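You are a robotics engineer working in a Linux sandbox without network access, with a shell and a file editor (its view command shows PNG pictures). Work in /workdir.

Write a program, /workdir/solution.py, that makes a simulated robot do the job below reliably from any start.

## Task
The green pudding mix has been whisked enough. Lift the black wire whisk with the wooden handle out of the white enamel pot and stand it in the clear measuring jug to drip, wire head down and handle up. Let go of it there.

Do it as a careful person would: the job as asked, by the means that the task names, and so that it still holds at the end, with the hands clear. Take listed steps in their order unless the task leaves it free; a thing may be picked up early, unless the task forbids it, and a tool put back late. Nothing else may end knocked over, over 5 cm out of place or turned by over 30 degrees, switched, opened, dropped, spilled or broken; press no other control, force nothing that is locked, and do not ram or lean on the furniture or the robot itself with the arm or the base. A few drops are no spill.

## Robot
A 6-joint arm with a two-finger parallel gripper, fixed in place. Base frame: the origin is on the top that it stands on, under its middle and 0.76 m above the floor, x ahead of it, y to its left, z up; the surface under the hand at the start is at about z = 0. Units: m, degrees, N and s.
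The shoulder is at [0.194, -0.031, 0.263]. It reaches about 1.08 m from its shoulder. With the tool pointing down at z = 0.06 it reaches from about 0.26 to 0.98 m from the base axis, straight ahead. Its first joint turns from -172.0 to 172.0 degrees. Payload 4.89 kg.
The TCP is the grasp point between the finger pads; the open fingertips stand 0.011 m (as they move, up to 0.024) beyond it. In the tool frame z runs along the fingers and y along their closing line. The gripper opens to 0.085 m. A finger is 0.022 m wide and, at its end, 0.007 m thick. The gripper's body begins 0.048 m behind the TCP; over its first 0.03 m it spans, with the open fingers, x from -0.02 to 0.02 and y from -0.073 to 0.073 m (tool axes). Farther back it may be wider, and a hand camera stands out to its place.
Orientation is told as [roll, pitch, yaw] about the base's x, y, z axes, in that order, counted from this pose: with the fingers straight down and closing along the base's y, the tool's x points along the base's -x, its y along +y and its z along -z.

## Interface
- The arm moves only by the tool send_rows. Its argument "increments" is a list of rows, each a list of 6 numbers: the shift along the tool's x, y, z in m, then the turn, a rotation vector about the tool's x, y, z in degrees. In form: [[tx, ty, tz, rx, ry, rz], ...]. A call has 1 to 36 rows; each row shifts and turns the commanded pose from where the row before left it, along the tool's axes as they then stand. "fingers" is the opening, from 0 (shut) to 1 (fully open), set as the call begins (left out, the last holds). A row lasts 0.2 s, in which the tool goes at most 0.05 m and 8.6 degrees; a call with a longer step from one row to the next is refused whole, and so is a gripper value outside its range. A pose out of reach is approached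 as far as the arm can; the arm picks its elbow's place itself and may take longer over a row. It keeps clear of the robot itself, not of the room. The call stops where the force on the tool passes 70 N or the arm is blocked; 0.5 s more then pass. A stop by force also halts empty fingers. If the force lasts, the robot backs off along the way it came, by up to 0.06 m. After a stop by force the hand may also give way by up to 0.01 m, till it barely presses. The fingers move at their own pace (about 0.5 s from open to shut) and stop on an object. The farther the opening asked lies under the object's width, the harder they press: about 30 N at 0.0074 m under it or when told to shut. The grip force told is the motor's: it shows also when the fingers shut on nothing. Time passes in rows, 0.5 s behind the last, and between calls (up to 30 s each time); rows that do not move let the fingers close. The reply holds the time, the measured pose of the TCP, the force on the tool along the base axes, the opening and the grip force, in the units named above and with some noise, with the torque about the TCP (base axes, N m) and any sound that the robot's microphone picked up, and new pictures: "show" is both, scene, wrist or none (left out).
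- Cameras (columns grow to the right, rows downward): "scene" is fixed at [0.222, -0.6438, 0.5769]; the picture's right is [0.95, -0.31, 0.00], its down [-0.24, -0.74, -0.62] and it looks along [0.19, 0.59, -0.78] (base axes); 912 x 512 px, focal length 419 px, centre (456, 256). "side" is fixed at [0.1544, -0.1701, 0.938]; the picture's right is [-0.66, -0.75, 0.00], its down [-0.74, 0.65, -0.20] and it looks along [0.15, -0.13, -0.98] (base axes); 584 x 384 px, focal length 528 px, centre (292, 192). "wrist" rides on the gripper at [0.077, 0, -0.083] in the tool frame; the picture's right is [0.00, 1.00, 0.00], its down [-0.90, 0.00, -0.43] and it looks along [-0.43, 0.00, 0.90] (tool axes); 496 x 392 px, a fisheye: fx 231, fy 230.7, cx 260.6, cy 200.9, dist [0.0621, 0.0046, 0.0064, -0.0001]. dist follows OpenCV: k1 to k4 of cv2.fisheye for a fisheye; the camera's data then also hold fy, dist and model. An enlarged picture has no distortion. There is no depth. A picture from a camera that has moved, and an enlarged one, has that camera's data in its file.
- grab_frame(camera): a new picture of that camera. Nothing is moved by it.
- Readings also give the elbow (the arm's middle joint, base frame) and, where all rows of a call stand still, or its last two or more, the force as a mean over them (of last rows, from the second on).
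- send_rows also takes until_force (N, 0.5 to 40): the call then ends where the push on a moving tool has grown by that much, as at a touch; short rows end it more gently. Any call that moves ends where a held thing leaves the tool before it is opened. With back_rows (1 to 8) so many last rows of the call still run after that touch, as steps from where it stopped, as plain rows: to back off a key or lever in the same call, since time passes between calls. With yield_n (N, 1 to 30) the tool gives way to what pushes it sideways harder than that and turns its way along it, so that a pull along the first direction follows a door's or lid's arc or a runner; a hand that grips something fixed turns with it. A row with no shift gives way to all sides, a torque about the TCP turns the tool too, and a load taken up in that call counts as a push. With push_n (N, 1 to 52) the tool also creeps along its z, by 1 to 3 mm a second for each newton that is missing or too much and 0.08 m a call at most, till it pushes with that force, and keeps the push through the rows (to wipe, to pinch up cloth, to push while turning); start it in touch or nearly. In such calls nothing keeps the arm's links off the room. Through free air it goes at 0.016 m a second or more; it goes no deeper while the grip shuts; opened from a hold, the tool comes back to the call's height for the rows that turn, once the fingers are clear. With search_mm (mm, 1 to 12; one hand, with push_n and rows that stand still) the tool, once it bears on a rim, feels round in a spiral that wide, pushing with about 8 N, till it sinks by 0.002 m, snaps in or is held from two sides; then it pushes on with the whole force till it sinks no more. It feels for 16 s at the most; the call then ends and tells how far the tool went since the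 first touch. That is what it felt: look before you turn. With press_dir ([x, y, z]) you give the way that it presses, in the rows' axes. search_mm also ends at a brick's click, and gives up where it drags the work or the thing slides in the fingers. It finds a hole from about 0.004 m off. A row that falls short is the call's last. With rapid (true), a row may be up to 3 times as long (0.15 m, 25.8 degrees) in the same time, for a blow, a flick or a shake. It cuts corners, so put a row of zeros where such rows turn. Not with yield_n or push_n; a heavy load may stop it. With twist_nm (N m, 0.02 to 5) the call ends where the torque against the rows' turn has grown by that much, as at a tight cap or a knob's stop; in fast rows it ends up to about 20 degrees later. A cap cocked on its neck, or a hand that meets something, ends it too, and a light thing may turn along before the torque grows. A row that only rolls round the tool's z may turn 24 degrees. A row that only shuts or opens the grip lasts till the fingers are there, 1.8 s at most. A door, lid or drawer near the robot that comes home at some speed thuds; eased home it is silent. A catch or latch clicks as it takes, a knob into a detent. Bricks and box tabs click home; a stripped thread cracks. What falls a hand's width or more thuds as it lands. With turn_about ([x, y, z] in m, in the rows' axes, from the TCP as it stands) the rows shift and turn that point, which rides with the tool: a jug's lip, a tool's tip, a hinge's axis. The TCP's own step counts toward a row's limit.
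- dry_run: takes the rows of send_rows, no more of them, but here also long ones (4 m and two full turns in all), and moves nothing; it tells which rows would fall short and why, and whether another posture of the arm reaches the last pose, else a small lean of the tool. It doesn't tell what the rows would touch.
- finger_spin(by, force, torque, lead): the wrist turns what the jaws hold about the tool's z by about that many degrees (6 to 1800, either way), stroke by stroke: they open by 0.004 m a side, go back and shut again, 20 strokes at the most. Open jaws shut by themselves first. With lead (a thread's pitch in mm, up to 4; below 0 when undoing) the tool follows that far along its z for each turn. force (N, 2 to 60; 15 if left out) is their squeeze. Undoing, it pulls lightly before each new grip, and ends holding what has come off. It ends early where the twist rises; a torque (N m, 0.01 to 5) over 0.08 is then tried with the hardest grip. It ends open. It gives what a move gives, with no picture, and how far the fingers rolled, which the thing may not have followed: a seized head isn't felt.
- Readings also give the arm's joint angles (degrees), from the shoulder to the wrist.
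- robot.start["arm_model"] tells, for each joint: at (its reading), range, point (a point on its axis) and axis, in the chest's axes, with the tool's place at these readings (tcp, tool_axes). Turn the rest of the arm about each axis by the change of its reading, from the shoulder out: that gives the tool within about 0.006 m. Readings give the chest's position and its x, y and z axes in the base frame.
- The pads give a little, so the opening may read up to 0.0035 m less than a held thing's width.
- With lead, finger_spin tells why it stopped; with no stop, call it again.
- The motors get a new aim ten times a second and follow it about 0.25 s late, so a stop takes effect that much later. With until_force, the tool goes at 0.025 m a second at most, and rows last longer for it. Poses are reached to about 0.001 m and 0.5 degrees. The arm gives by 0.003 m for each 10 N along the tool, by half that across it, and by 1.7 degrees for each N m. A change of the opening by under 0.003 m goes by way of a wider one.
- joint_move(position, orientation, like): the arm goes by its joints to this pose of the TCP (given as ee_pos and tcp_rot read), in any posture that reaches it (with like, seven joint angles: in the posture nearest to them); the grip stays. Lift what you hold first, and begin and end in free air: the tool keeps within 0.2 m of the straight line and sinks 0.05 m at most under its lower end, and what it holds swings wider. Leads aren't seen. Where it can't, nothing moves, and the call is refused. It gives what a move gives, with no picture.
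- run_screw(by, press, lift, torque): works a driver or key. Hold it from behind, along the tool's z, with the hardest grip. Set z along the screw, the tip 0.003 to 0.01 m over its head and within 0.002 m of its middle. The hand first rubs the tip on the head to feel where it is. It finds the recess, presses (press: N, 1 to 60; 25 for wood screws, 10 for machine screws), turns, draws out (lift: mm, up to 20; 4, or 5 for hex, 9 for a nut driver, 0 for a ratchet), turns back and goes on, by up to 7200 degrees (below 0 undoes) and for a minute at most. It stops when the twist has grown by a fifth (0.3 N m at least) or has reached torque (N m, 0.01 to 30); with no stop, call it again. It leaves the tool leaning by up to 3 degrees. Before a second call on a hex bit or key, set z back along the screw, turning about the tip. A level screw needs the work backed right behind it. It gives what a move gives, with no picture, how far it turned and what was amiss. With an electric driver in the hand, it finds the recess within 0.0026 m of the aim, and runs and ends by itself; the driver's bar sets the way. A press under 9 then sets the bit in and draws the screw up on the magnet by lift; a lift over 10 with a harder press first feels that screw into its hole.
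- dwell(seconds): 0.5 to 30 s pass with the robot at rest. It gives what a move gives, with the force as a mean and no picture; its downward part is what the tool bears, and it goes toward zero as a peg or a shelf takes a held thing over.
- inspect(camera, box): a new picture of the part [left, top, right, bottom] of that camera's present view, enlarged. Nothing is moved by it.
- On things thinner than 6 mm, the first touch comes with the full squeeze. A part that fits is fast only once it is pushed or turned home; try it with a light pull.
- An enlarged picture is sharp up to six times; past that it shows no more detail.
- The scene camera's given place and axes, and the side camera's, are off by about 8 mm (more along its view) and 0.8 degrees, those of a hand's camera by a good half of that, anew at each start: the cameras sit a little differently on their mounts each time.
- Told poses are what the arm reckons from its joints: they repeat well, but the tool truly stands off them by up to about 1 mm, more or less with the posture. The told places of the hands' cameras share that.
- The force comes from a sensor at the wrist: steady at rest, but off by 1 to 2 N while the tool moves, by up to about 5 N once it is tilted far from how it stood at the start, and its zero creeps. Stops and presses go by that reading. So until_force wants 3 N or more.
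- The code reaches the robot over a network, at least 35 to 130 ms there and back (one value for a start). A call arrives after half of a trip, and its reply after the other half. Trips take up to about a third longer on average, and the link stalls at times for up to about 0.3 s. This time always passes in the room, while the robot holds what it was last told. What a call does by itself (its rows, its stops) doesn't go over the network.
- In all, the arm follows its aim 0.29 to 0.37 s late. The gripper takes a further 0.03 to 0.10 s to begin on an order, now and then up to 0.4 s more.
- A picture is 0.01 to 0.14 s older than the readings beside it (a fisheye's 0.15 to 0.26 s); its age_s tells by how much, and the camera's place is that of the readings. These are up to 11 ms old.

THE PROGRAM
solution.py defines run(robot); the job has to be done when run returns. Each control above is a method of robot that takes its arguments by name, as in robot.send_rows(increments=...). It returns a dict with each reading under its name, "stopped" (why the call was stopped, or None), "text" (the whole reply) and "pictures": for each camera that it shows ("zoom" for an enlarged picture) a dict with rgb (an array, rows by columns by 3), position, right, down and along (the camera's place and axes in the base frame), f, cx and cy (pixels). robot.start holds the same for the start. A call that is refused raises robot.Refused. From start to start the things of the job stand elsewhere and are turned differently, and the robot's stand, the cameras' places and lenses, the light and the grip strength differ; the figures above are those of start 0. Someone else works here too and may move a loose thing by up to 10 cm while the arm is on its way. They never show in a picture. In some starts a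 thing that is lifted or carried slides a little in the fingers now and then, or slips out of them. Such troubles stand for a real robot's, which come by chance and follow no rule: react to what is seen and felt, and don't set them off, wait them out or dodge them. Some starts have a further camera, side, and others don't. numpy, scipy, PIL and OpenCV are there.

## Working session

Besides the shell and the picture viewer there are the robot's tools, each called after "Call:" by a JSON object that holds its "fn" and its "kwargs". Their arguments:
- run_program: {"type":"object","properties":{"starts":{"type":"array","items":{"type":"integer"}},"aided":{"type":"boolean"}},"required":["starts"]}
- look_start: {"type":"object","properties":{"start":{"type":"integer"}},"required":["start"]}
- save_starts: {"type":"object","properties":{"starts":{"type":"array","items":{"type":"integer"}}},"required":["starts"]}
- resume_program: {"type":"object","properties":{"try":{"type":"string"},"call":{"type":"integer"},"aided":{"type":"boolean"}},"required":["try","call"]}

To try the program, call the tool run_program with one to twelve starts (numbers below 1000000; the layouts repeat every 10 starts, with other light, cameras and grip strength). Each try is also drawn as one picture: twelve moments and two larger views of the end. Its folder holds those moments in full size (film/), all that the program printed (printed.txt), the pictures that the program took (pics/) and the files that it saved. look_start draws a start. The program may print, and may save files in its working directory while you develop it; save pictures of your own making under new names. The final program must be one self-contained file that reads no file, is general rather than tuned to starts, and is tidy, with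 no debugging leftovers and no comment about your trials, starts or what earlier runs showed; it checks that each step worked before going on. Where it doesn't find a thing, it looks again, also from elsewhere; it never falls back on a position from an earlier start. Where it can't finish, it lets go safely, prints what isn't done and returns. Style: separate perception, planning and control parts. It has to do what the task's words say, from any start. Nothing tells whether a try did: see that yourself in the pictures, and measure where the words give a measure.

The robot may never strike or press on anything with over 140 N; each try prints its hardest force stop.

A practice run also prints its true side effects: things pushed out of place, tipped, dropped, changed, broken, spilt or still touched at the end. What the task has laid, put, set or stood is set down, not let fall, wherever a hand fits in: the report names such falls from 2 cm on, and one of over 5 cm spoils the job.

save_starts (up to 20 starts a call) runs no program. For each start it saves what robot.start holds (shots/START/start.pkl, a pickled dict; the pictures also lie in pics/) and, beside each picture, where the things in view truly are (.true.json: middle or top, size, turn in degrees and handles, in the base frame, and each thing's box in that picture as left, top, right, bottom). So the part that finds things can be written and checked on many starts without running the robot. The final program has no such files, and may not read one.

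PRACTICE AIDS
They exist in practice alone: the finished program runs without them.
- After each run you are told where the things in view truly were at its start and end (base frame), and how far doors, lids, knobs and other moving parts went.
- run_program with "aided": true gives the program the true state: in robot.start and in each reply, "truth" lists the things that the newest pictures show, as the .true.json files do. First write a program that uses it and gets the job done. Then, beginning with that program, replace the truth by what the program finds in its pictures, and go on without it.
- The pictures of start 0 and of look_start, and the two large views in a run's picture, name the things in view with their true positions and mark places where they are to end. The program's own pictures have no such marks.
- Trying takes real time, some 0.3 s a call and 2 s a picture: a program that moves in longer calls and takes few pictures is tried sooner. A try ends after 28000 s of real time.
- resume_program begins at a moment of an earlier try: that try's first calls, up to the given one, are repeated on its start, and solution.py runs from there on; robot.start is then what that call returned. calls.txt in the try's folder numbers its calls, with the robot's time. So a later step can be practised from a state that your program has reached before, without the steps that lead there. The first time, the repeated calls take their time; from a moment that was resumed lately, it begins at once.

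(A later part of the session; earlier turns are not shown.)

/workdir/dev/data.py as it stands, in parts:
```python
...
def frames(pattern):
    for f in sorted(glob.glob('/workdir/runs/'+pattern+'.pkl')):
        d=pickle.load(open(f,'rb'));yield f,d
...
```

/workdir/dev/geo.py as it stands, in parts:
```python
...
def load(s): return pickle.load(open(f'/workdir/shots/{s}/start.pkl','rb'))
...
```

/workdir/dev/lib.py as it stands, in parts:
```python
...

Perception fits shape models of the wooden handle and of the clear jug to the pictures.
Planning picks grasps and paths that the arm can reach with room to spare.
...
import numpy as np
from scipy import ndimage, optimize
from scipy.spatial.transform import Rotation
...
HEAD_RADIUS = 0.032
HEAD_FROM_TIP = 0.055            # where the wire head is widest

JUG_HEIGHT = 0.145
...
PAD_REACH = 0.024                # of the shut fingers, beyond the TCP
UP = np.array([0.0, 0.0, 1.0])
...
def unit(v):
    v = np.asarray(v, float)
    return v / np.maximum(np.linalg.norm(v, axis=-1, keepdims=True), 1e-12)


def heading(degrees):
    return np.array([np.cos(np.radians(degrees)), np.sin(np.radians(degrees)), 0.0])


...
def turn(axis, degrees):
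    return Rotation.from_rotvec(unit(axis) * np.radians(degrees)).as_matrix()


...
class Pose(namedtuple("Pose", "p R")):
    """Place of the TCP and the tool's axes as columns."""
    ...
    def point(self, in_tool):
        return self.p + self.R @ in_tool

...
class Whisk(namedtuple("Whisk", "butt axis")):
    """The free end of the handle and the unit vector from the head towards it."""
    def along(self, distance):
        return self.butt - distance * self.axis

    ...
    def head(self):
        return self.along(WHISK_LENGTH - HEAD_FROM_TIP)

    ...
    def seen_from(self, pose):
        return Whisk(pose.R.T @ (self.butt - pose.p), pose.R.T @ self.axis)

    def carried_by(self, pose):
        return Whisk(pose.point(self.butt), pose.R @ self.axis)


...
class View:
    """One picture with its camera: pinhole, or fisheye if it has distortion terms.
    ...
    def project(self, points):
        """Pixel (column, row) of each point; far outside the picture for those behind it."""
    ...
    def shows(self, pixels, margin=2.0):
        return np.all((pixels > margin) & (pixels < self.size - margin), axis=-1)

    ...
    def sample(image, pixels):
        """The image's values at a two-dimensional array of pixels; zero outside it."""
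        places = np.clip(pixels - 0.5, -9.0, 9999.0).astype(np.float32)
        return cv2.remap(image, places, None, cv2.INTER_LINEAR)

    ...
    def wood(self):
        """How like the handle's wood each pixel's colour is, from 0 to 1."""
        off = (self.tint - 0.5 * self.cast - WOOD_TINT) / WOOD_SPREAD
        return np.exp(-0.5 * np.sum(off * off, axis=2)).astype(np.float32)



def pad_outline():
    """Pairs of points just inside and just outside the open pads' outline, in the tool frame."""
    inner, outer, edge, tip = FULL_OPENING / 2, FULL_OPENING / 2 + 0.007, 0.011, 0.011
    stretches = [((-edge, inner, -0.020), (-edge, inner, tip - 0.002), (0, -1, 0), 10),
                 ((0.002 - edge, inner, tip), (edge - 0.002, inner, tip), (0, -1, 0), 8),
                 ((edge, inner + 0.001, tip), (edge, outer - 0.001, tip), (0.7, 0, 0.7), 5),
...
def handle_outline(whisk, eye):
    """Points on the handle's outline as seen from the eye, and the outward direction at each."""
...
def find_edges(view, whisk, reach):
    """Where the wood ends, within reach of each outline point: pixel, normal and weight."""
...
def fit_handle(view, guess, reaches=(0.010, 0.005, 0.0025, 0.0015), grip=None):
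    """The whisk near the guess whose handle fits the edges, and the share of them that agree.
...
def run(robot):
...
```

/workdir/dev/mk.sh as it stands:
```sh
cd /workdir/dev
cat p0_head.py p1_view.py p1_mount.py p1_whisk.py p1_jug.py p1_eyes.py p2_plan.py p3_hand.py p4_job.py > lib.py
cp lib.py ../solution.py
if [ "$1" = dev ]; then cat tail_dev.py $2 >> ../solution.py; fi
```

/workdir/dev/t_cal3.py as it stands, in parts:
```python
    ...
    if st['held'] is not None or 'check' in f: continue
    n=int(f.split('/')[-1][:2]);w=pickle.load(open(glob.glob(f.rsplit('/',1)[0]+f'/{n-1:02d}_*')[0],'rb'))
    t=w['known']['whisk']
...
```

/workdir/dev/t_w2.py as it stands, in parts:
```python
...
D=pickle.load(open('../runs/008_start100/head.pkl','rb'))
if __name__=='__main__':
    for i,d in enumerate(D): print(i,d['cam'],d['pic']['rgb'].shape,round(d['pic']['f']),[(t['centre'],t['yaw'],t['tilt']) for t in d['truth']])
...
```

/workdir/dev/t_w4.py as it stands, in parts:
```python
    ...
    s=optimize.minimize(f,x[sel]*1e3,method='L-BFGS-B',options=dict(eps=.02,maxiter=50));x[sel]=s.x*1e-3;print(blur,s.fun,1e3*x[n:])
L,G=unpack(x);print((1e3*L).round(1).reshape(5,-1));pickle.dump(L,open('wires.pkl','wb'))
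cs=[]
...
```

View /tmp/a.png

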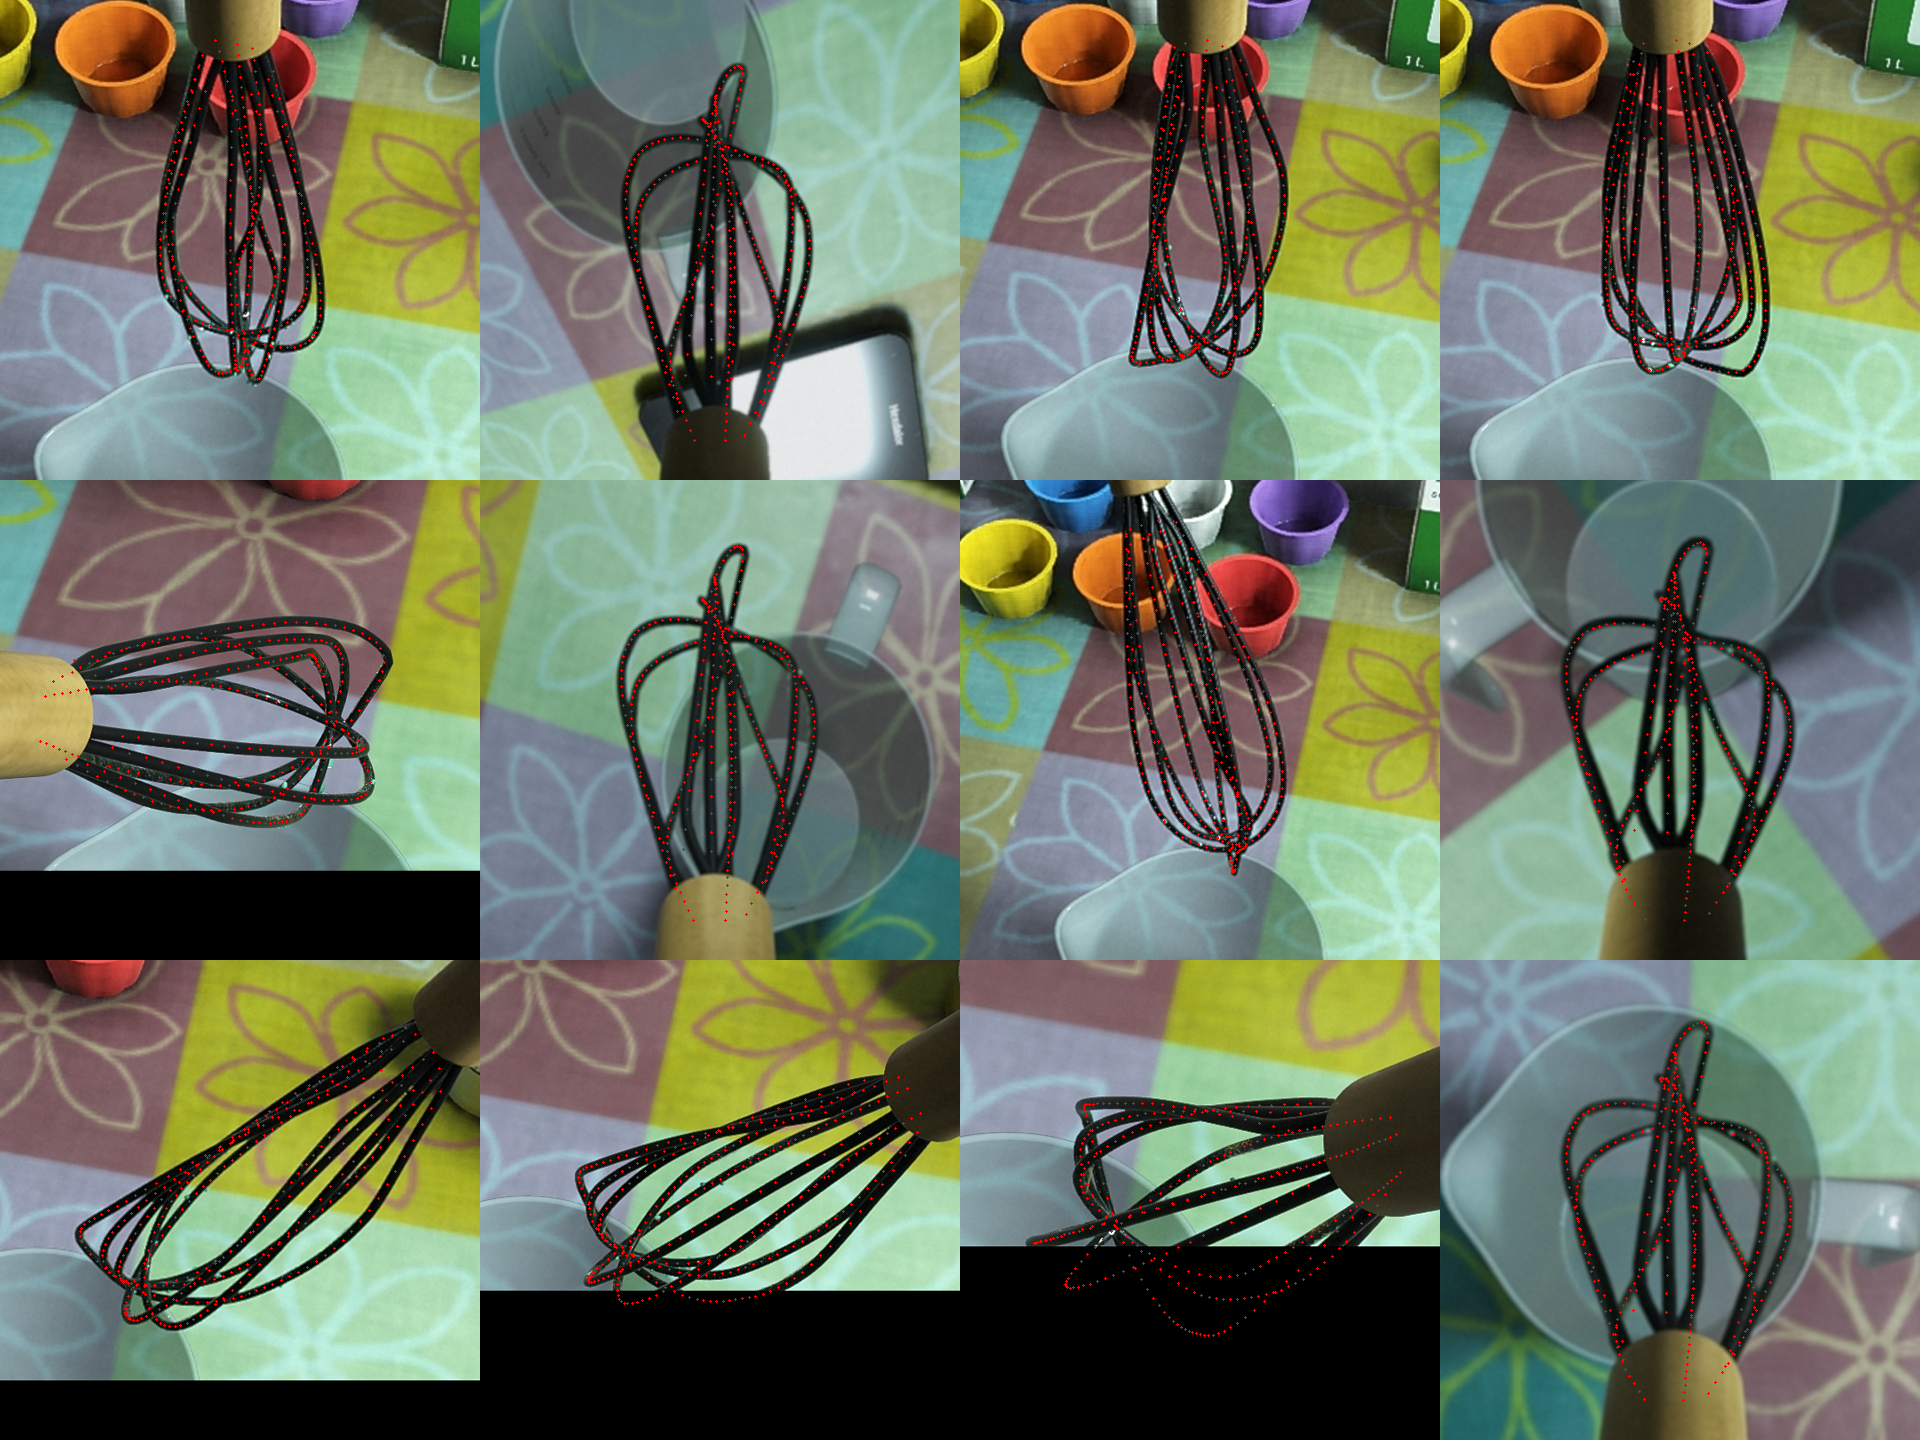

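```bash
cd /workdir/runs && for s in 101 102 103 105 106 107 108 109; do echo == $s $(grep mount_offset 007_start$s/dev.log | tail -1); grep -E "resting_whisk|sight_whisk" 007_start$s/dev.log | sed -E 's/\(\[[-0-9., ]*\], /(/' | cut -c1-100; done
```

```text
== 101 06 mount_offset 0.5s [-0.9, 0.3, 5.4]
03 sight_whisk 0.4s ('elev 14.7', [1.2, 0.9, -19.3], (-157.0, 25))
05 resting_whisk 0.3s ('elev 34.5', [-3.5, 0.7, -10.5], (-157.0, 25))
11 resting_whisk 0.3s ('elev 26.3', [-1.5, 1.1, 0.8], (-157.0, 25))
16 resting_whisk 0.3s ('elev 26.4', [-0.2, 1.2, -2.3], (-157.0, 25))
28 resting_whisk 0.4s ('elev 68.4', [-1.2, -3.9, -6.9], (-90.0, 62))
== 102 06 mount_offset 0.5s [-3.0, -0.3, 10.8]
03 sight_whisk 0.6s ('elev 30.2', [-19.3, 2.3, 6.6], (-157.0, 25))
05 resting_whisk 0.3s ('elev 34.5', [-3.3, -1.7, -9.7], (-157.0, 25))
11 resting_whisk 0.3s ('elev 26.4', [-1.8, -0.3, 0.7], (-157.0, 25))
14 resting_whisk 0.3s ('elev 26.5', [-0.4, -0.1, -2.4], (-157.0, 25))
26 resting_whisk 0.5s ('elev 63.5', [-1.1, 0.3, 2.3], (-89.0, 62))
== 103 06 mount_offset 0.4s [-0.9, 1.2, 11.4]
03 sight_whisk 0.3s ('elev 28.3', [1.6, -14.3, 3.5], (-67.0, 25))
05 resting_whisk 0.3s ('elev 27.6', [1.6, -3.7, 1.7], (-67.0, 25))
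11 resting_whisk 0.3s ('elev 26.4', [1.8, -2.9, 0.8], (-67.0, 25))
14 resting_whisk 0.4s ('elev 28.1', [0.5, 0.0, -5.2], (-67.0, 25))
26 resting_whisk 0.5s ('elev 69.7', [0.1, -7.3, -5.8], (-86.0, 62))
== 105 06 mount_offset 0.5s [3.6, -3.3, -2.4]
03 sight_whisk 0.8s ('elev 17.4', [-11.0, -7.0, -13.0], (113.0, 25))
05 resting_whisk 0.3s ('elev 27.1', [-0.8, 0.1, 4.1], (113.0, 25))
11 resting_whisk 0.3s ('elev 26.5', [-1.0, 0.9, 2.0], (113.0, 25))
16 resting_whisk 0.3s ('elev 25.6', [-0.1, -0.1, 0.6], (113.0, 25))
28 resting_whisk 0.3s ('elev 64.1', [0.4, -1.4, 3.7], (178.0, 64))
== 106 06 mount_offset 0.4s [0.3, -0.3, 2.4]
03 sight_whisk 0.6s ('elev 14.1', [16.9, -10.4, -19.1], (-157.0, 25))
05 resting_whisk 0.3s ('elev 33.4', [-3.4, 1.9, -10.0], (-157.0, 25))
11 resting_whisk 0.3s ('elev 31.0', [1.4, 3.3, -11.0], (-157.0, 25))
16 resting_whisk 0.4s ('elev 31.4', [0.8, 3.1, -14.7], (-157.0, 25))
36 resting_whisk 0.3s ('elev 69.4', [-5.2, 0.8, -6.2], (-162.0, 63))
== 107 06 mount_offset 0.4s [-2.4, -1.2, 4.2]
03 sight_whisk 0.8s ('elev 9.0', [0.5, -7.8, -25.9], (113.0, 25))
05 resting_whisk 0.3s ('elev 26.7', [-0.1, 2.4, 3.6], (113.0, 25))
11 resting_whisk 0.3s ('elev 26.1', [-0.2, 2.3, 0.5], (113.0, 25))
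14 resting_whisk 0.3s ('elev 27.5', [-0.1, 0.7, -5.1], (113.0, 25))
30 resting_whisk 0.4s ('elev 65.5', [-2.1, 4.7, -2.6], (144.0, 72))
== 108 06 mount_offset 0.5s [-1.2, 0.9, 3.6]
03 sight_whisk 0.5s ('elev 25.9', [6.9, 0.6, -0.6], (-157.0, 25))
05 resting_whisk 0.2s ('elev 29.3', [-1.7, -3.2, 1.4], (-157.0, 25))
11 resting_whisk 0.4s ('elev 26.6', [-1.6, -2.0, -0.5], (-157.0, 25))
14 resting_whisk 0.3s ('elev 26.8', [0.5, -1.0, -4.4], (-157.0, 25))
26 resting_whisk 0.4s ('elev 68.0', [-4.5, -5.7, -3.7], (-126.0, 66))
== 109 06 mount_offset 0.4s [2.7, -1.2, 13.8]
03 sight_whisk 0.4s ('elev 22.1', [-1.6, 8.4, -4.6], (-22.0, 25))
05 resting_whisk 0.3s ('elev 35.0', [5.6, -2.5, -10.5], (-22.0, 25))
11 resting_whisk 0.3s ('elev 31.2', [-0.4, 0.0, -12.2], (-22.0, 25))
16 resting_whisk 0.4s ('elev 29.1', [-0.8, 0.1, -7.6], (-22.0, 25))
```

```bash
cd /workdir/dev && cp -r /workdir/dev /tmp/dev_bak1 && python3 - <<'E'
import pickle,numpy as np
L=pickle.load(open('wires.pkl','rb'))*1e3
L[...,:2]*=1.008;L[...,2]+=(L[...,2]>260)*.7
rows=[]
for l in np.round(L).astype(int):
    p=['(%d, %d, %d)'%tuple(q) for q in l]
    rows.append('    ['+', '.join(p[:5])+',\n     '+', '.join(p[5:])+']')
tab='WIRE_LOOPS = 0.001 * np.array([  # points on each: two offsets from the axis, distance from the butt\n'+',\n'.join(rows)+'])\n'
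print(tab)
def sub(f,a,b):
    s=open(f).read(); assert a in s,(f,a); open(f,'w').write(s.replace(a,b))
sub('p0_head.py','# where the wire head is widest\n','# where the wire head is widest\n'+tab)
sub('p0_head.py','from scipy import ndimage, optimize','from scipy import interpolate, ndimage, optimize')
sub('p1_view.py','''        return np.exp(-0.5 * np.sum(off * off, axis=2)).astype(np.float32)
''','''        return np.exp(-0.5 * np.sum(off * off, axis=2)).astype(np.float32)

    @cached_property
    def wire(self):
        """How like a thin black line each pixel is, from 0 to 1."""
        value = self.rgb.max(axis=2) + 6.0
        around = cv2.morphologyEx(value, cv2.MORPH_CLOSE, cv2.getStructuringElement(cv2.MORPH_ELLIPSE, (11, 11)))
        return np.clip((0.85 - value / around) / 0.55, 0.0, 1.0)
''')
E
cat > p1_head.py <<'E'


def wire_points(per_loop):
    """Points spread over the free part of the wire loops, in the whisk's own frame."""
    points = []
    for loop in WIRE_LOOPS:
        marks = np.r_[0.0, np.cumsum(np.sqrt(np.linalg.norm(np.diff(loop, axis=0), axis=1)))]
        curve = interpolate.CubicSpline(marks, loop, bc_type="natural")
        points.append(curve(np.linspace(0.12, 0.88, per_loop) * marks[-1]))
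    return np.vstack(points)


def rolled(points, degrees):
    return points @ turn(UP, degrees).T


def wire_ridges(view, blur):
    """Positive on the wires, negative beside them."""
    return cv2.GaussianBlur(view.wire, (0, 0), blur) - 0.7 * cv2.GaussianBlur(view.wire, (0, 0), 3.0 * blur)


def whisk_frame(whisk, eye):
    """Rows: across the whisk towards the eye, across it sideways, along it towards the head."""
    sideways = unit(np.cross(whisk.axis, whisk.butt - eye))
    return np.array([np.cross(whisk.axis, sideways), sideways, -whisk.axis])


def search_head(view, guess, pivot, widest_swing):
    """The whisk and its roll that put the loops on wires, swung and slid about a handle point."""
    frame = whisk_frame(guess, view.position)
    ridges = wire_ridges(view, 1.5)
    rolls, slides = np.arange(0, 360, 10), np.arange(-0.02, 0.021, 0.005)
    local = np.array([rolled(wire_points(14), roll) for roll in rolls])
    local = local + (slides - pivot)[:, None, None, None] * UP
    options = []
    for swing in np.arange(-widest_swing, widest_swing + 0.1, 0.75):
        axes = frame @ turn(frame[1], swing).T
        pixels = view.project(guess.along(pivot) + local.reshape(-1, local.shape[2], 3) @ axes)
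        merit = view.sample(ridges, pixels).mean(axis=1)
        slide, roll = np.unravel_index(merit.argmax(), local.shape[:2])
        butt = guess.along(pivot) + (slides[slide] - pivot) * axes[2]
        options.append((merit.max(), Whisk(butt, -axes[2]), rolls[roll]))
    return max(options, key=lambda option: option[0])[1:]


def fit_whisk(view, guess, grip=None):
    """The whisk near the guess that fits both wires and handle, and how well its wires show."""
    guess = fit_handle(view, guess, grip=grip)[0]
    pivot = (guess.butt - grip.p) @ guess.axis if grip else 0.04
    start, roll = search_head(view, guess, pivot, 30.0 if grip else 18.0)
    frame = whisk_frame(start, view.position)
    wires = rolled(wire_points(40), roll)
    anchor = start.along(pivot) if not grip else start.along((start.butt - grip.p) @ start.axis)
    pivot = (start.butt - anchor) @ start.axis
    play = np.array([PLAY, 3.0, 30.0, 50.0, 50.0, 50.0, WPLAY]) if grip else np.array([30, 30, 30, 50, 50, 50, WPLAY])

    def varied(x):
        axes = frame @ Rotation.from_rotvec(x[3:6] * [0.005, 0.005, 0.04] @ frame).as_matrix().T
        return Whisk(anchor + 0.001 * x[:3] @ frame - pivot * axes[2], -axes[2]), axes

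    def wire_pixels(x):
        whisk, axes = varied(x)
        return view.project(whisk.butt + wires @ axes)

    def cost(x):
        outline, outward = handle_outline(varied(x)[0], view.position)
        widened = outline + 0.001 * x[6] * outward * (np.abs(outward @ start.axis) < 0.1)[:, None]
        errors = np.sum((view.project(widened) - edges) * normals, axis=1)
        on_wires = ndimage.map_coordinates(ridges, (wire_pixels(x) - 0.5).T[::-1], order=1)
        return weights @ np.log1p((errors / slack) ** 2) - WW * on_wires.sum() + 0.5 * np.sum((x / play) ** 2)

    x = np.zeros(7)
    for blur, reach, slack in ((1.3, 0.004, 1.2), (0.8, 0.002, 0.6)):
        ridges = wire_ridges(view, blur)
        edges, normals, weights = find_edges(view, varied(x)[0], reach)
        if grip:
            weights = weights * ((handle_outline(varied(x)[0], view.position)[0] - grip.p) @ grip.R[:, 2] > PAD_REACH)
        x = optimize.minimize(cost, x, method="BFGS", options=dict(eps=0.01, maxiter=25)).x
    pixels = wire_pixels(x)
    global LAST; LAST = pixels, x, roll
    return varied(x)[0], view.sample(ridges, pixels[None]).sum() / max(view.shows(pixels).sum(), 60)

PLAY, WPLAY, WW = 2.0, 0.4, 3.0
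E
sed -i 's/p1_whisk.py p1_jug.py/p1_whisk.py p1_head.py p1_jug.py/' mk.sh; sh mk.sh dev
cat > t_f1.py <<'E'
import lib,glob,time,sys
from lib import *
from data import *
np.set_printoptions(suppress=True,linewidth=190,precision=1)
def truthw(w):
    e=np.radians(w['tilt']);u=heading(w['yaw'])*np.cos(e)+UP*np.sin(e)
    return Whisk(np.array(w['centre'])+.149*u,u)
def cases(pat,most=7):
    out=[];cnt={}
    for f in sorted(glob.glob('/workdir/runs/'+pat+'/*_zoom.pkl')):
        n=int(f.split('/')[-1].split('_')[0]);run=f.split('/')[-2];st=pickle.load(open(f,'rb'))['state']
        kind='held' if st['held'] is not None else f.split('/')[-1].split('_')[1][:4]
        cnt[run,kind]=cnt.get((run,kind),0)+1
        if cnt[run,kind]>most: continue
        w=pickle.load(open(glob.glob(f.rsplit('/',1)[0]+f'/{n-1:02d}_*')[0],'rb'))
        if 'whisk' not in w['seen']: continue
        P=Pose(*st['pose']);g=Whisk(*st['held']).carried_by(P) if kind=='held' else Whisk(*st['whisk'])
        out.append((run[-3:]+'/%02d'%n,kind,w['pictures']['wrist'],st['offset'],P,g,truthw(w['known']['whisk'])))
    return out
def errs(w,t,P):
    side=P.R[:,1];n=unit(np.cross(side,t.axis));e=w.along(.149)-t.along(.149)
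    return [1e3*e@n,1e3*e@side,1e3*e@t.axis,np.degrees((w.axis-t.axis)@n),np.degrees((w.axis-t.axis)@side)]
if __name__=='__main__':
    C=cases('00[67]*');E={};ims=[]
    for name,kind,pic,off,P,g,t in C:
        v=View(pic,off);t0=time.time();w,sc=fit_whisk(v,g,P if kind=='held' else None)
        e=errs(w,t,P);E.setdefault(kind,[]).append(e+[100*sc])
        bad=np.abs(e[:3]).max()>4.5 or abs(e[3])>2
        if bad:
            print(name,kind,np.array(e),'%.2f'%sc,lib.LAST[1],lib.LAST[2],'%.1fs'%(time.time()-t0))
            px=lib.LAST[0];c=px.mean(0);im=cv2.warpAffine(v.rgb[...,::-1].astype(np.uint8),np.array([[2.5,0,160-2.5*(c[0]-.5)],[0,2.5,160-2.5*(c[1]-.5)]]),(320,480))
            for q in (px-c)*2.5+160: cv2.circle(im,tuple(q.round().astype(int)),1,(0,0,255),-1)
            cv2.putText(im,name+kind,(3,470),0,.6,(255,255,255));ims.append(im)
    for k,e in E.items(): print(k,len(e),np.mean(e,0),np.std(e,0),'min score',np.min(e,0)[-1].round())
    ims=(ims+[np.zeros((480,320,3),np.uint8)]*12)[:12];cv2.imwrite('/tmp/a.png',np.vstack([np.hstack(ims[:6]),np.hstack(ims[6:])]))
E
time python3 t_f1.py
```

```text
WIRE_LOOPS = 0.001 * np.array([  # points on each: two offsets from the axis, distance from the butt
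    [(-1, -10, 140), (-3, -23, 200), (-4, -29, 250), (-3, -20, 278), (0, -1, 286),
     (2, 16, 276), (2, 23, 250), (2, 20, 200), (1, 11, 140)],
    [(3, -10, 140), (8, -25, 200), (9, -30, 250), (7, -21, 281), (1, -1, 293),
     (-6, 21, 280), (-8, 30, 250), (-7, 24, 200), (-3, 10, 140)],
    [(8, 3, 140), (17, 4, 200), (20, -2, 250), (14, -6, 277), (-1, 0, 291),
     (-20, 2, 281), (-27, 3, 250), (-24, 3, 200), (-10, 2, 140)],
    [(9, -1, 140), (20, -2, 200), (25, -2, 250), (19, -2, 281), (-2, 1, 293),
     (-22, 9, 281), (-25, 15, 250), (-18, 19, 200), (-9, 7, 140)],
    [(9, -7, 140), (23, -4, 200), (31, 0, 255), (25, 7, 288), (-1, 2, 298),
     (-22, -4, 282), (-27, -10, 250), (-24, -16, 200), (-10, -6, 140)]])

100/05 find [ 35.2  -0.1 -14.1 -11.7   2.9] 0.17 [-8.   0.   1.2 -0.1  3.5 -0.5  0.7] 0 0.3s
100/11 appr [ 12.4   0.5 -14.1  -3.3  -0.6] 0.15 [-5.7 -0.  -3.   0.4  9.5 -1.5  0.5] 0 0.4s
100/22 held [ 6.2 -0.5 -4.9 -7.5  1.8] 0.31 [ 4.8 -0.2  6.9  1.6 -6.1 -1.5  0.1] 0 0.5s
100/28 chec [ 11.   -0.5 -10.5   2.2  -0.2] 0.29 [-13.   -0.    4.5  -1.1   9.6  -0.4   0.6] 20 0.4s
101/05 find [ 35.   -1.9 -12.8 -11.9   0.3] 0.22 [-10.   -0.   -5.7  -0.9  18.6  -0.9   0.7] 0 0.3s
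101/11 appr [10.  -1.6 -8.4 -4.6 -0.3] 0.21 [ -1.7  -0.1 -10.3  -0.2  13.2  -1.1   0.2] 0 0.3s
101/16 pick [ 12.   -0.7 -10.6  -3.2  -0.5] 0.20 [-5.1 -0.1 -5.4 -1.8 19.1 -1.8  0.8] 0 0.4s
101/20 held [ 4.6 -0.5 -5.7 -0.   0.1] 0.36 [ 3.6 -0.5  0.9 -1.5 -3.5  0.5  0.5] 0 0.4s
101/22 held [  9.2  -2.1   6.6 -18.3  -1.4] 0.20 [ 2.2 -0.2 -3.3  0.1 -1.5  0.2  0.8] 200 0.5s
101/26 held [ 4.  -1.3 -4.2 -7.9  1.5] 0.35 [ 2.3  0.2  3.9  0.5 -3.3  0.4  0.3] 0 0.4s
101/28 held [ 47.3   0.8   0.1 -38.2   1.3] 0.20 [ 2.  -0.8  4.7 -0.1 -6.9  0.1  0.6] 70 0.5s
101/32 held [ 31.9   2.1 -34.8  -4.3  -3.1] 0.21 [-0.9 -1.5 21.  -2.  -9.6  1.4  0.5] 230 0.5s
101/34 held [ 32.7   2.8 -30.5 -10.5  -1.2] 0.20 [  7.7   2.2  16.7   1.7 -18.3   0.1   0.5] 70 0.5s
101/94 chec [ 4.9 -1.9 -5.4  1.3  0.1] 0.34 [-12.7   0.1  -2.1   0.4  12.5  -0.1   0.4] 20 0.4s
104/05 find [ 13.2   0.5  -1.7 -12.8   1.8] 0.18 [12.2  0.  -2.3  6.   1.   8.2 -0.4] 340 0.4s
104/11 appr [ 24.4  -2.2 -17.5  -8.9   0.2] 0.21 [-4.7 -0.1  0.8 -0.4  5.5 -1.1  0.6] 10 0.5s
104/16 pick [10.8 -0.9 -5.5 -7.3  0.1] 0.19 [ 2.7 -0.1 -4.7 -1.7 -3.2 -1.3 -0.1] 10 0.4s
104/28 held [ 4.5 -0.5 -3.7 -4.3 -0.1] 0.26 [-1.3  0.   3.7  0.3  0.9 -0.3  0.4] 10 0.4s
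101/05 find [ 32.5  -1.9 -11.4 -12.3   0.3] 0.22 [-7.2 -0.  -7.9 -0.9 16.5 -0.7  0.5] 0 0.4s
101/11 appr [ 21.3  -1.2 -20.4  -6.1  -0.5] 0.20 [-8.  -0.1  3.4 -0.9  9.7 -1.6  0.8] 0 0.4s
101/16 pick [ 11.8  -0.7 -10.5  -3.3  -0.5] 0.20 [-4.5 -0.1 -9.7  0.3 22.2  2.4  0.7] 350 0.3s
101/28 chec [  8.6  -1.2 -10.6   0.7   0.3] 0.35 [-12.   -0.    4.6   0.    9.5   1.1   0.5] 10 0.4s
102/05 find [ 29.4  -0.  -11.5 -10.5  -0.2] 0.23 [-9.1 -0.  -7.4  2.5 22.9  3.1  0.6] 0 0.4s
102/11 appr [ 23.7   0.6 -18.9 -10.4  -0.8] 0.24 [-1.8 -0.2  2.2 -0.6 -4.2 -1.4  0.6] 10 0.4s
102/14 pick [ 27.5   0.4 -21.5 -10.3  -0.9] 0.22 [-4.   0.   3.8 -0.4  3.3 -0.   0.7] 90 0.4s
102/24 held [ 4.3  0.  -2.6 -3.5 -0.2] 0.25 [ 0.2 -0.1 -4.3 -0.2 -1.5  1.9  0. ] 10 0.5s
102/26 chec [ 7.5 -1.  -6.5  0.8 -0. ] 0.38 [-12.1  -0.    3.2  -0.3   8.3  -1.8   0.5] 20 0.4s
103/05 find [ 38.1   1.4 -13.  -11.1  -1.2] 0.20 [-12.7  -0.    3.1  -0.6  15.8  -0.9   0.9] 0 0.4s
103/11 appr [ 13.3   0.6 -12.5  -4.1  -0.5] 0.18 [-5.  -0.  -3.4 -0.1  8.3 -1.2  0.5] 0 0.4s
103/14 pick [ 5.3  0.2 -3.6 -2.6 -0.5] 0.19 [-1.2 -0.  -8.1 -0.6 16.  -1.6  0.2] 0 0.4s
103/26 chec [ 14.1   0.3 -13.5   0.9   0.4] 0.35 [-22.3  -0.3  13.1   0.2  16.5   0.6   1.1] 10 0.5s
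105/05 find [ 17.    7.5   0.8 -17.    3.3] 0.12 [ 36.2   1.1  -6.    1.4 -32.8   1.9  -0.2] 50 0.4s
105/11 appr [10.2  0.1 -9.3 -4.4 -0.4] 0.17 [-2.9  0.  -8.7  0.1 11.3 -1.2  0.3] 0 0.5s
105/16 pick [ 4.7 -0.2 -3.7 -3.6 -0.4] 0.16 [ 0.7 -0.  -1.3 -0.1  3.2 -1.7  0. ] 0 0.4s
105/26 held [ 8.2 -0.3 -7.1 -4.6 -0.4] 0.24 [-1.4 -0.5 -0.4 -1.3  0.7 -1.3  0.2] 0 0.4s
105/28 chec [ 15.1   0.8 -11.6  -5.6   0.2] 0.23 [-11.6  -0.   -1.5  -1.2  12.5  -1.1   0.7] 0 0.4s
106/05 find [ 51.    5.1 -64.3  -7.3   0.2] 0.12 [  0.1 -26.8  28.2 -27.9 -15.5  -1.5  -0. ] 240 0.4s
106/11 appr [ 15.1  -2.2 -15.1  -4.7   0.1] 0.16 [-6.4  0.  -6.4  0.1 10.3 -1.3  0.5] 0 0.4s
106/16 pick [ 29.5  -2.5 -21.5 -10.5   0.5] 0.14 [-6.5 -0.   4.7 -1.1 -0.5  0.3  0.9] 170 0.4s
106/32 held [ 30.2  -1.6 -16.9 -18.8   0.7] 0.21 [ 6.5 -0.  10.2 -0.8 -7.7  0.6  0.6] 80 0.5s
106/36 chec [ 4.6 -2.4 -6.2  1.8  0.8] 0.30 [-14.4  -0.3  -5.9   0.1  20.9   2.7   0.4] 10 0.4s
107/05 find [ 68.5   1.8 -35.2  13.9  -0.5] 0.16 [ 2.7  0.2  4.8  0.3 -6.4 -0.  -0.3] 350 0.3s
107/11 appr [ 18.7  -0.3  -9.4 -10.   -0.7] 0.24 [ 4.6 -0.5 -7.7 -1.3  0.2 -1.1  0.4] 10 0.4s
107/14 pick [ 25.9  -0.1 -14.8 -11.3  -0.6] 0.23 [-1.1  0.1 -3.8 -1.6  2.4 -2.5  0.3] 10 0.4s
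107/28 held [ 28.7  -1.2 -15.5 -13.4  -0.2] 0.26 [ 0.  -0.1 -1.  -0.6 -1.2  0.3  1. ] 90 0.5s
107/30 chec [ 3.5 -2.1 -2.5 12.5  2.2] 0.36 [-11.6  -0.2   1.2  -0.6   8.9   0.2   0.4] 50 0.4s
108/05 find [ 37.1   0.7 -10.  -13.5   1.9] 0.25 [-13.4  -0.2   0.6  -1.3  13.8  -0.8   0.8] 0 0.4s
108/11 appr [ 26.8   0.9 -22.5  -8.9  -0.7] 0.26 [-7.8 -0.3  7.4 -1.   2.  -1.4  0.7] 10 0.5s
108/14 pick [ 7.5  0.6 -1.9 -7.  -1. ] 0.22 [ 6.1 -0.2 -4.8 -1.3 -6.6 -1.1 -0.4] 10 0.3s
108/26 chec [ 8.5  0.2 -5.3  5.5  0.8] 0.39 [-16.2  -0.2  -9.1  -1.7  18.3  -2.7   0.7] 40 0.4s
109/05 find [ 29.6  -3.5  -5.6 -12.4   2.4] 0.21 [-7.1 -0.  -9.8 -0.8 20.1 -0.9  0.5] 0 0.3s
109/11 appr [11.1 -0.8 -7.1 -4.4 -0.1] 0.20 [-3.2 -0.  -8.1  0.8 16.2 -1.4  0.3] 0 0.5s
109/16 pick [ 19.3  -0.7 -15.4  -8.7  -0.1] 0.17 [-2.1 -0.1 -7.3  0.4  9.1  2.5  0.5] 350 0.4s
109/20 held [ 18.9  -3.7 -19.4  -7.1   1.3] 0.24 [-4.8 -0.2  0.5 -0.   2.9 -1.1  0.6] 10 0.5s
109/30 held [ 40.    0.2 -42.6 -16.9  -0.5] 0.22 [ 3.4 -0.3  5.6 -1.2  0.9 -2.5  0.5] 80 0.5s
find 11 [ 35.1   0.9 -16.3  -9.7   1.   19. ] [14.3  3.  17.6  7.8  1.4  4.1] min score 12.0
appr 11 [ 17.   -0.5 -14.1  -6.3  -0.4  20.2] [5.9 1.1 5.  2.5 0.3 3.5] min score 15.0
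pick 11 [ 14.4  -0.4 -10.2  -6.3  -0.4  18.9] [9.1 0.8 6.9 3.4 0.4 2.8] min score 14.0
held 61 [ 6.5 -0.7 -4.9 -3.   0.  32.3] [10.   1.   8.   6.3  0.7  5.6] min score 20.0
chec 10 [ 8.1 -0.9 -7.5  2.1  0.3 32.8] [4.  1.  3.5 4.3 0.9 4.6] min score 23.0
real	0m45.744s
user	0m45.743s
sys	0m0.152s
```

View /tmp/a.png

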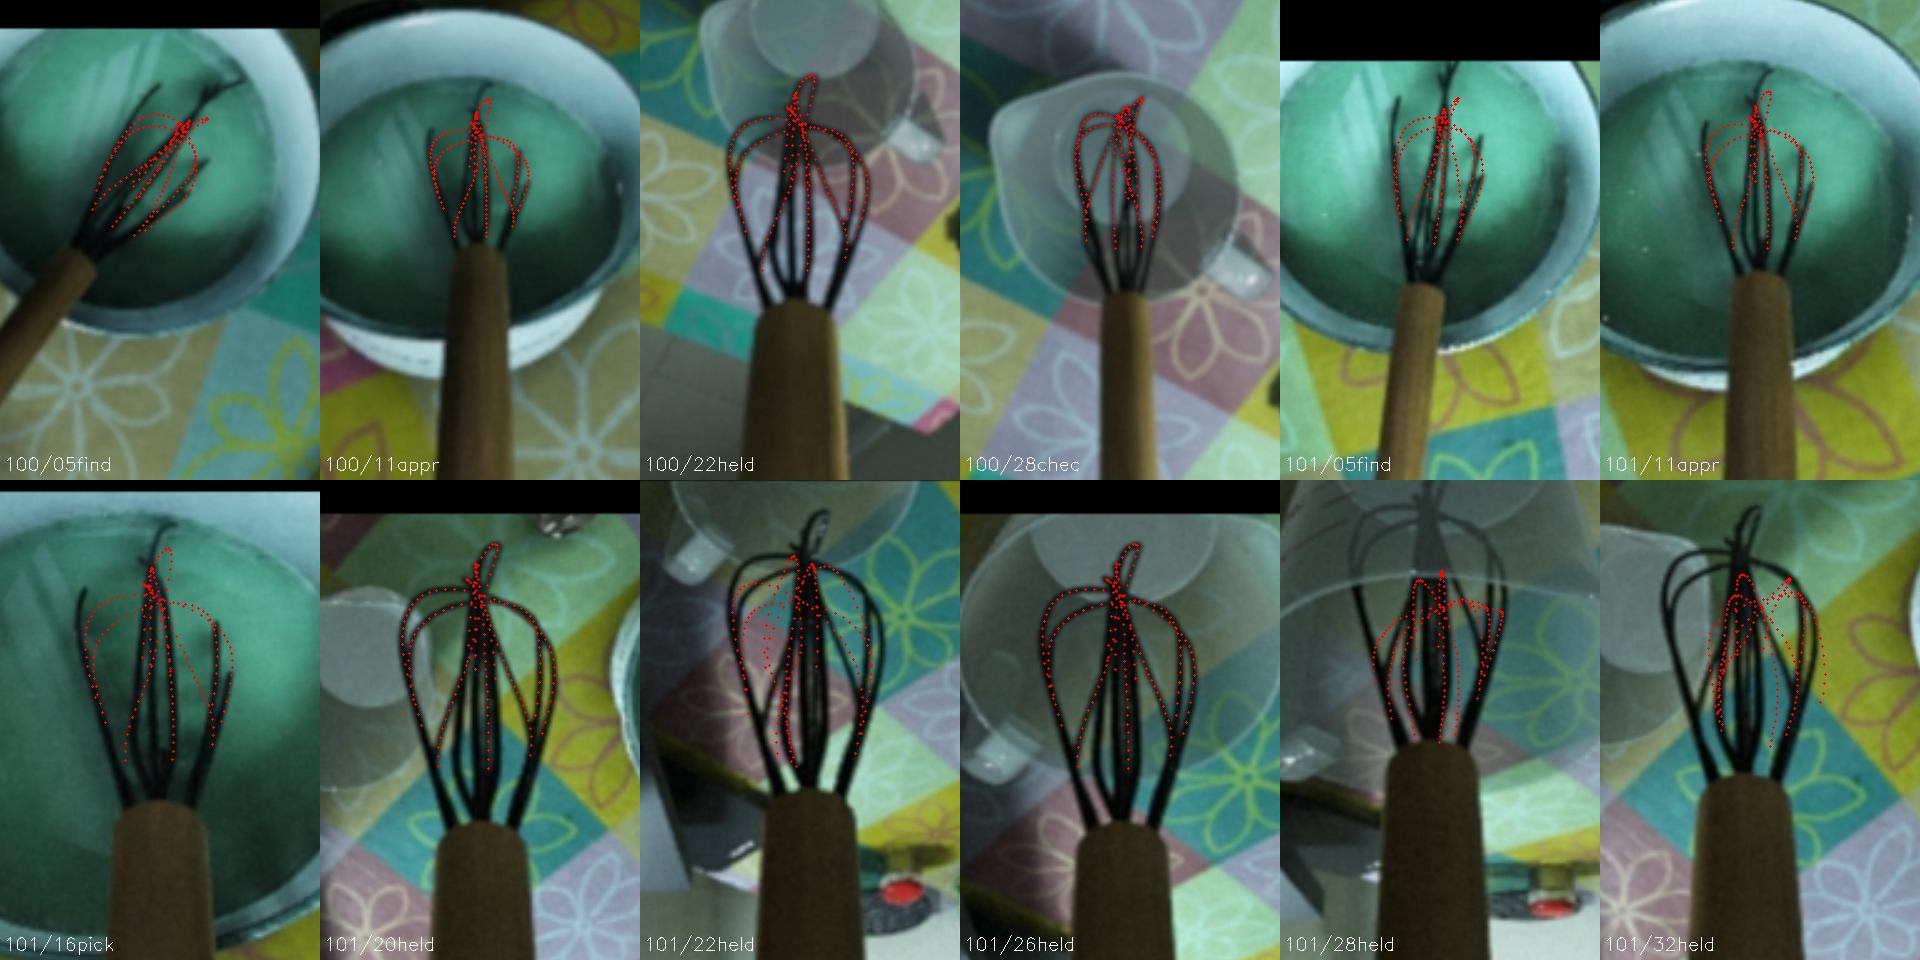

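```bash
cd /workdir/dev && cat > p1_head.py <<'E'


def wire_points(per_loop, roll):
    """Points along the free part of each wire loop, in the frame of a whisk rolled by so much."""
    marks = np.linspace(0.0, 1.0, WIRE_LOOPS.shape[1])
    curves = interpolate.CubicSpline(KNOTS, WIRE_LOOPS, axis=1, bc_type="natural")
    return curves(np.linspace(0.1, 0.9, per_loop)) @ turn(UP, roll).T

KNOTS = np.r_[0.0, np.cumsum(np.sqrt(np.linalg.norm(np.diff(WIRE_LOOPS, axis=1), axis=2)).mean(axis=0))]
KNOTS /= KNOTS[-1]


class WireMatcher:
    """Tells how well curves in a picture run along thin black lines."""

    def __init__(self, view, blur):
        wire = view.wire
        self.bends = [-blur ** 2 * ndimage.gaussian_filter(wire, blur, order=order)
                      for order in ((2, 0), (1, 1), (0, 2))]

    def match(self, curves, order=1):
        run = unit(np.gradient(curves, axis=-2))
        cells = np.moveaxis(curves[..., ::-1] - 0.5, -1, 0)
        yy, xy, xx = (ndimage.map_coordinates(bend, cells, order=order) for bend in self.bends)
        dx, dy = run[..., 0], run[..., 1]
        across = xx * dy * dy - 2 * xy * dx * dy + yy * dx * dx
        along = xx + yy - across
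        return (across - ALONG * np.abs(along)).sum(axis=(-2, -1))


def in_fingers(slant, across, grasped):
    """A whisk between the pads, in the tool frame, and its own axes as rows."""
    axes = turn([0, 1, 0], slant).T
    return across * axes[0] - grasped * axes[2], axes


def search_head(view, grip, held):
    """The slant, grasped length and roll that put the loops on wires."""
    slant = np.degrees(np.arctan2(-held.axis[0], -held.axis[2]))
    across, _, beyond = in_fingers(slant, 0, 0)[1] @ held.butt
    matcher = WireMatcher(view, B0)
    rolls, lengths = np.arange(0, 360, 10), np.arange(-0.02, 0.021, 0.005) - beyond
    wires = np.array([wire_points(14, roll) for roll in rolls]) - lengths[:, None, None, None, None] * UP
    options = []
    for trial in slant + np.arange(-25.0, 25.1, 0.75):
        start, axes = in_fingers(trial, across, 0.0)
        merit = matcher.match(view.project(grip.point(start) + wires @ axes @ grip.R.T), 0)
        length, roll = np.unravel_index(merit.argmax(), merit.shape)
        options.append((merit.max(), trial, across, lengths[length], rolls[roll]))
    global ALL; ALL = options
    return max(options)[1:]


def fit_whisk(view, guess, grip):
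    """The whisk near the guess that fits both wires and handle, and how well its wires show."""
    slant, across, grasped, roll = search_head(view, grip, guess.seen_from(grip))
    butt, frame = in_fingers(slant, across, grasped)
    wires = wire_points(40, roll)
    play = np.array([PLAY, 2.0, 30.0, 3.0, 50.0, 50.0, WPLAY])

    def varied(x):
        axes = Rotation.from_rotvec(x[3:6] * [0.005, 0.005, 0.04]).as_matrix().T @ frame
        place = butt + grasped * (frame[2] - axes[2]) + 0.001 * x[:3] @ frame
        return Whisk(place, -axes[2]).carried_by(grip), axes @ grip.R.T

    def wire_pixels(x):
        whisk, axes = varied(x)
        return view.project(whisk.butt + wires @ axes)

    def cost(x):
        whisk = varied(x)[0]
        outline, outward = handle_outline(whisk, view.position)
        widened = outline + 0.001 * x[6] * outward * (np.abs(outward @ whisk.axis) < 0.1)[:, None]
        errors = np.sum((view.project(widened) - edges) * normals, axis=1)
        return weights @ np.log1p((errors / slack) ** 2) - WW * matcher.match(wire_pixels(x)) + 0.5 * np.sum((x / play) ** 2)

    x = np.zeros(7)
    for blur, reach, slack in ((B0, 0.004, 1.2), (B1, 0.002, 0.6)):
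        matcher = WireMatcher(view, blur)
        edges, normals, weights = find_edges(view, varied(x)[0], reach)
        weights = weights * ((handle_outline(varied(x)[0], view.position)[0] - grip.p) @ grip.R[:, 2] > PAD_REACH)
        x = optimize.minimize(cost, x, method="BFGS", options=dict(eps=0.01, maxiter=25)).x
    pixels = wire_pixels(x)
    global LAST; LAST = pixels.reshape(-1, 2), x, roll
    return varied(x)[0], matcher.match(pixels) / max(view.shows(pixels).sum(), 60)

PLAY, WPLAY, WW, ALONG, B0, B1 = 3.0, 0.4, 5.0, 1.0, 1.8, 1.1
E
sh mk.sh dev
cat > t_f2.py <<'E'
from t_f1 import *
def herr(w,t,P):
    side=P.R[:,1];n=unit(np.cross(side,t.axis));e=w.head-t.head
    return [1e3*e@n,1e3*e@side,1e3*e@t.axis,np.degrees((w.axis-t.axis)@n),np.degrees((w.axis-t.axis)@side)]
def held_cases(pat):
    C=[c for c in cases(pat) if c[1]=='held'];out=[];first=None
    for name,kind,pic,off,P,g,t in C:
        n=int(name[-2:])
        if first is None or name[:3]!=first[0] or n<first[2]: first=(name[:3],g.seen_from(P),n)
        out.append((name,View(pic,off),P,first[1].carried_by(P),t))
    return out
def test(C,show=True):
    E=[];ims=[];t0=time.time()
    for name,v,P,g,t in C:
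        w,sc=fit_whisk(v,g,P);e=herr(w,t,P);E.append(e+[100*sc])
        if show and (np.abs(e[:3]).max()>6 or abs(e[3])>2.5):
            print(name,np.array(e),'%.2f'%sc,lib.LAST[1],lib.LAST[2],'guess',np.array(herr(g,t,P)),np.array(herr(g,t,P))[0]+np.radians(herr(g,t,P)[3])*207)
            px=lib.LAST[0];c=px.mean(0);im=cv2.warpAffine(v.rgb[...,::-1].astype(np.uint8),np.array([[2.5,0,160-2.5*(c[0]-.5)],[0,2.5,160-2.5*(c[1]-.5)]]),(320,480))
            for q in (px-c)*2.5+160: cv2.circle(im,tuple(q.round().astype(int)),1,(0,0,255),-1)
            cv2.putText(im,name,(3,470),0,.6,(255,255,255));ims.append(im)
    print(len(E),'median',np.median(E,0),'std',np.std(E,0),'max',np.abs(E).max(0),'min score',np.min(E,0)[-1].round(),'%.2fs'%((time.time()-t0)/len(E)))
    ims=(ims+[np.zeros((480,320,3),np.uint8)]*12)[:12];cv2.imwrite('/tmp/a.png',np.vstack([np.hstack(ims[:6]),np.hstack(ims[6:])]))
if __name__=='__main__': test(held_cases('00[67]*'))
E
time python3 t_f2.py
```

```text
100/22 [17.9 -3.5 -1.9 -7.9  1.8] 0.15 [-2.7  0.1  0.5 -0.5  2.6 -0.5  0.1] 0 guess [13.6 -4.3  3.1 -7.7  1.9] -14.124637492124613
101/22 [ 30.6   3.6   1.1 -16.   -2.7] 0.16 [-2.5 -0.6  2.1 -0.2  2.4  0.2  0.1] 0 guess [ 31.8   4.7   3.7 -17.2  -2.7] -30.15672814344071
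101/26 [16.6 -4.  -1.9 -8.2  1.5] 0.16 [-1.8 -0.5  1.5 -0.   1.7  0.3  0.1] 0 guess [18.2 -2.8 -0.2 -9.1  1.4] -14.844452142221023
101/28 [ 54.9  -6.9  13.8 -30.6   3.4] 0.08 [-1.  -0.5  1.1  0.1  2.1  0.4  0.1] 0 guess [ 56.9  -5.5  16.3 -31.5   3.3] -57.082212198945726
104/22 [ 6.6 -1.4 -3.2 -1.6  0.3] 0.13 [-4.6 -0.3  2.9  0.6  2.9  0.9  0.2] 10 guess [20.8 -1.6 -4.  -6.6  0.7] -3.1542463138541557
104/28 [11.6 -0.5 -3.5 -4.2 -0. ] 0.11 [-4.9 -0.1  3.1  0.9  2.8  0.8  0.4] 10 guess [25.3 -0.5 -3.5 -9.2  0.2] -7.9596983779406685
103/16 [ 6.1  0.1 -4.  -1.2 -0.1] 0.16 [-4.1 -0.1  7.   0.6  1.9 -0.5  0.4] 0 guess [11.4  1.  -1.7 -3.7 -0.5] -2.0266483058244393
103/18 [ 6.1 -0.7 -3.4 -1.3 -0.2] 0.15 [-3.7 -0.7  6.1 -0.   1.5 -0.3  0.1] 0 guess [11.4  0.2 -2.  -3.7 -0.3] -1.985706867971178
107/16 [ 44.8   0.3 -13.4 -11.3  -0.5] 0.05 [ 2.3 -0.4 -3.6 -0.3 -2.2 -0.5  0.8] 90 guess [ 8.   0.1 -1.2 -1.5 -0.4] 2.5993311441840445
107/18 [ 41.4  -1.1 -13.4  -9.9  -0.2] 0.05 [-1.4 -0.8  1.3 -0.4  1.8 -0.8  0.9] 90 guess [ 8.4 -1.  -0.8 -2.  -0.1] 1.2083666857417796
107/24 [ 44.5  -0.6 -12.  -11.7  -0.2] 0.05 [ 1.1 -0.8  0.5 -0.5  0.7 -0.6  1. ] 90 guess [ 9.7 -0.6 -1.1 -2.8 -0.1] -0.3761863521029447
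107/28 [ 44.3  -1.2 -10.7 -11.6  -0.1] 0.05 [ 1.2 -0.7 -0.1 -0.4  0.3 -0.6  0.9] 90 guess [ 9.4 -1.2 -0.4 -2.6 -0. ] 0.16700563715731143
108/18 [ 6.8  0.2 -5.7 -0.4 -0.3] 0.15 [-6.   0.1  4.  -0.1  4.3  0.3  0.5] 10 guess [ 7.1 -0.6 -1.7 -2.1 -0.3] -0.453335208737526
108/22 [ 7.4  0.2 -4.5 -0.8 -0.2] 0.16 [-4.7  0.2  3.4 -0.4  3.8  0.2  0.6] 10 guess [ 8.4 -1.  -1.1 -2.4 -0.2] -0.22533216000203637
108/24 [ 6.2 -0.  -2.9 -0.6 -0.3] 0.15 [-3.8  0.2  2.2 -0.7  3.   0.4  0.4] 10 guess [ 7.4 -1.5 -0.6 -2.  -0.1] 0.25224416010359185
61 median [ 4.7 -1.1 -3.5 -0.5  0.1 15. ] std [12.1  1.4  3.3  5.1  0.7  3.3] max [54.9  6.9 13.8 30.6  3.4 19.8] min score 5.0 0.64s
real	0m40.606s
user	0m40.081s
sys	0m0.604s
```

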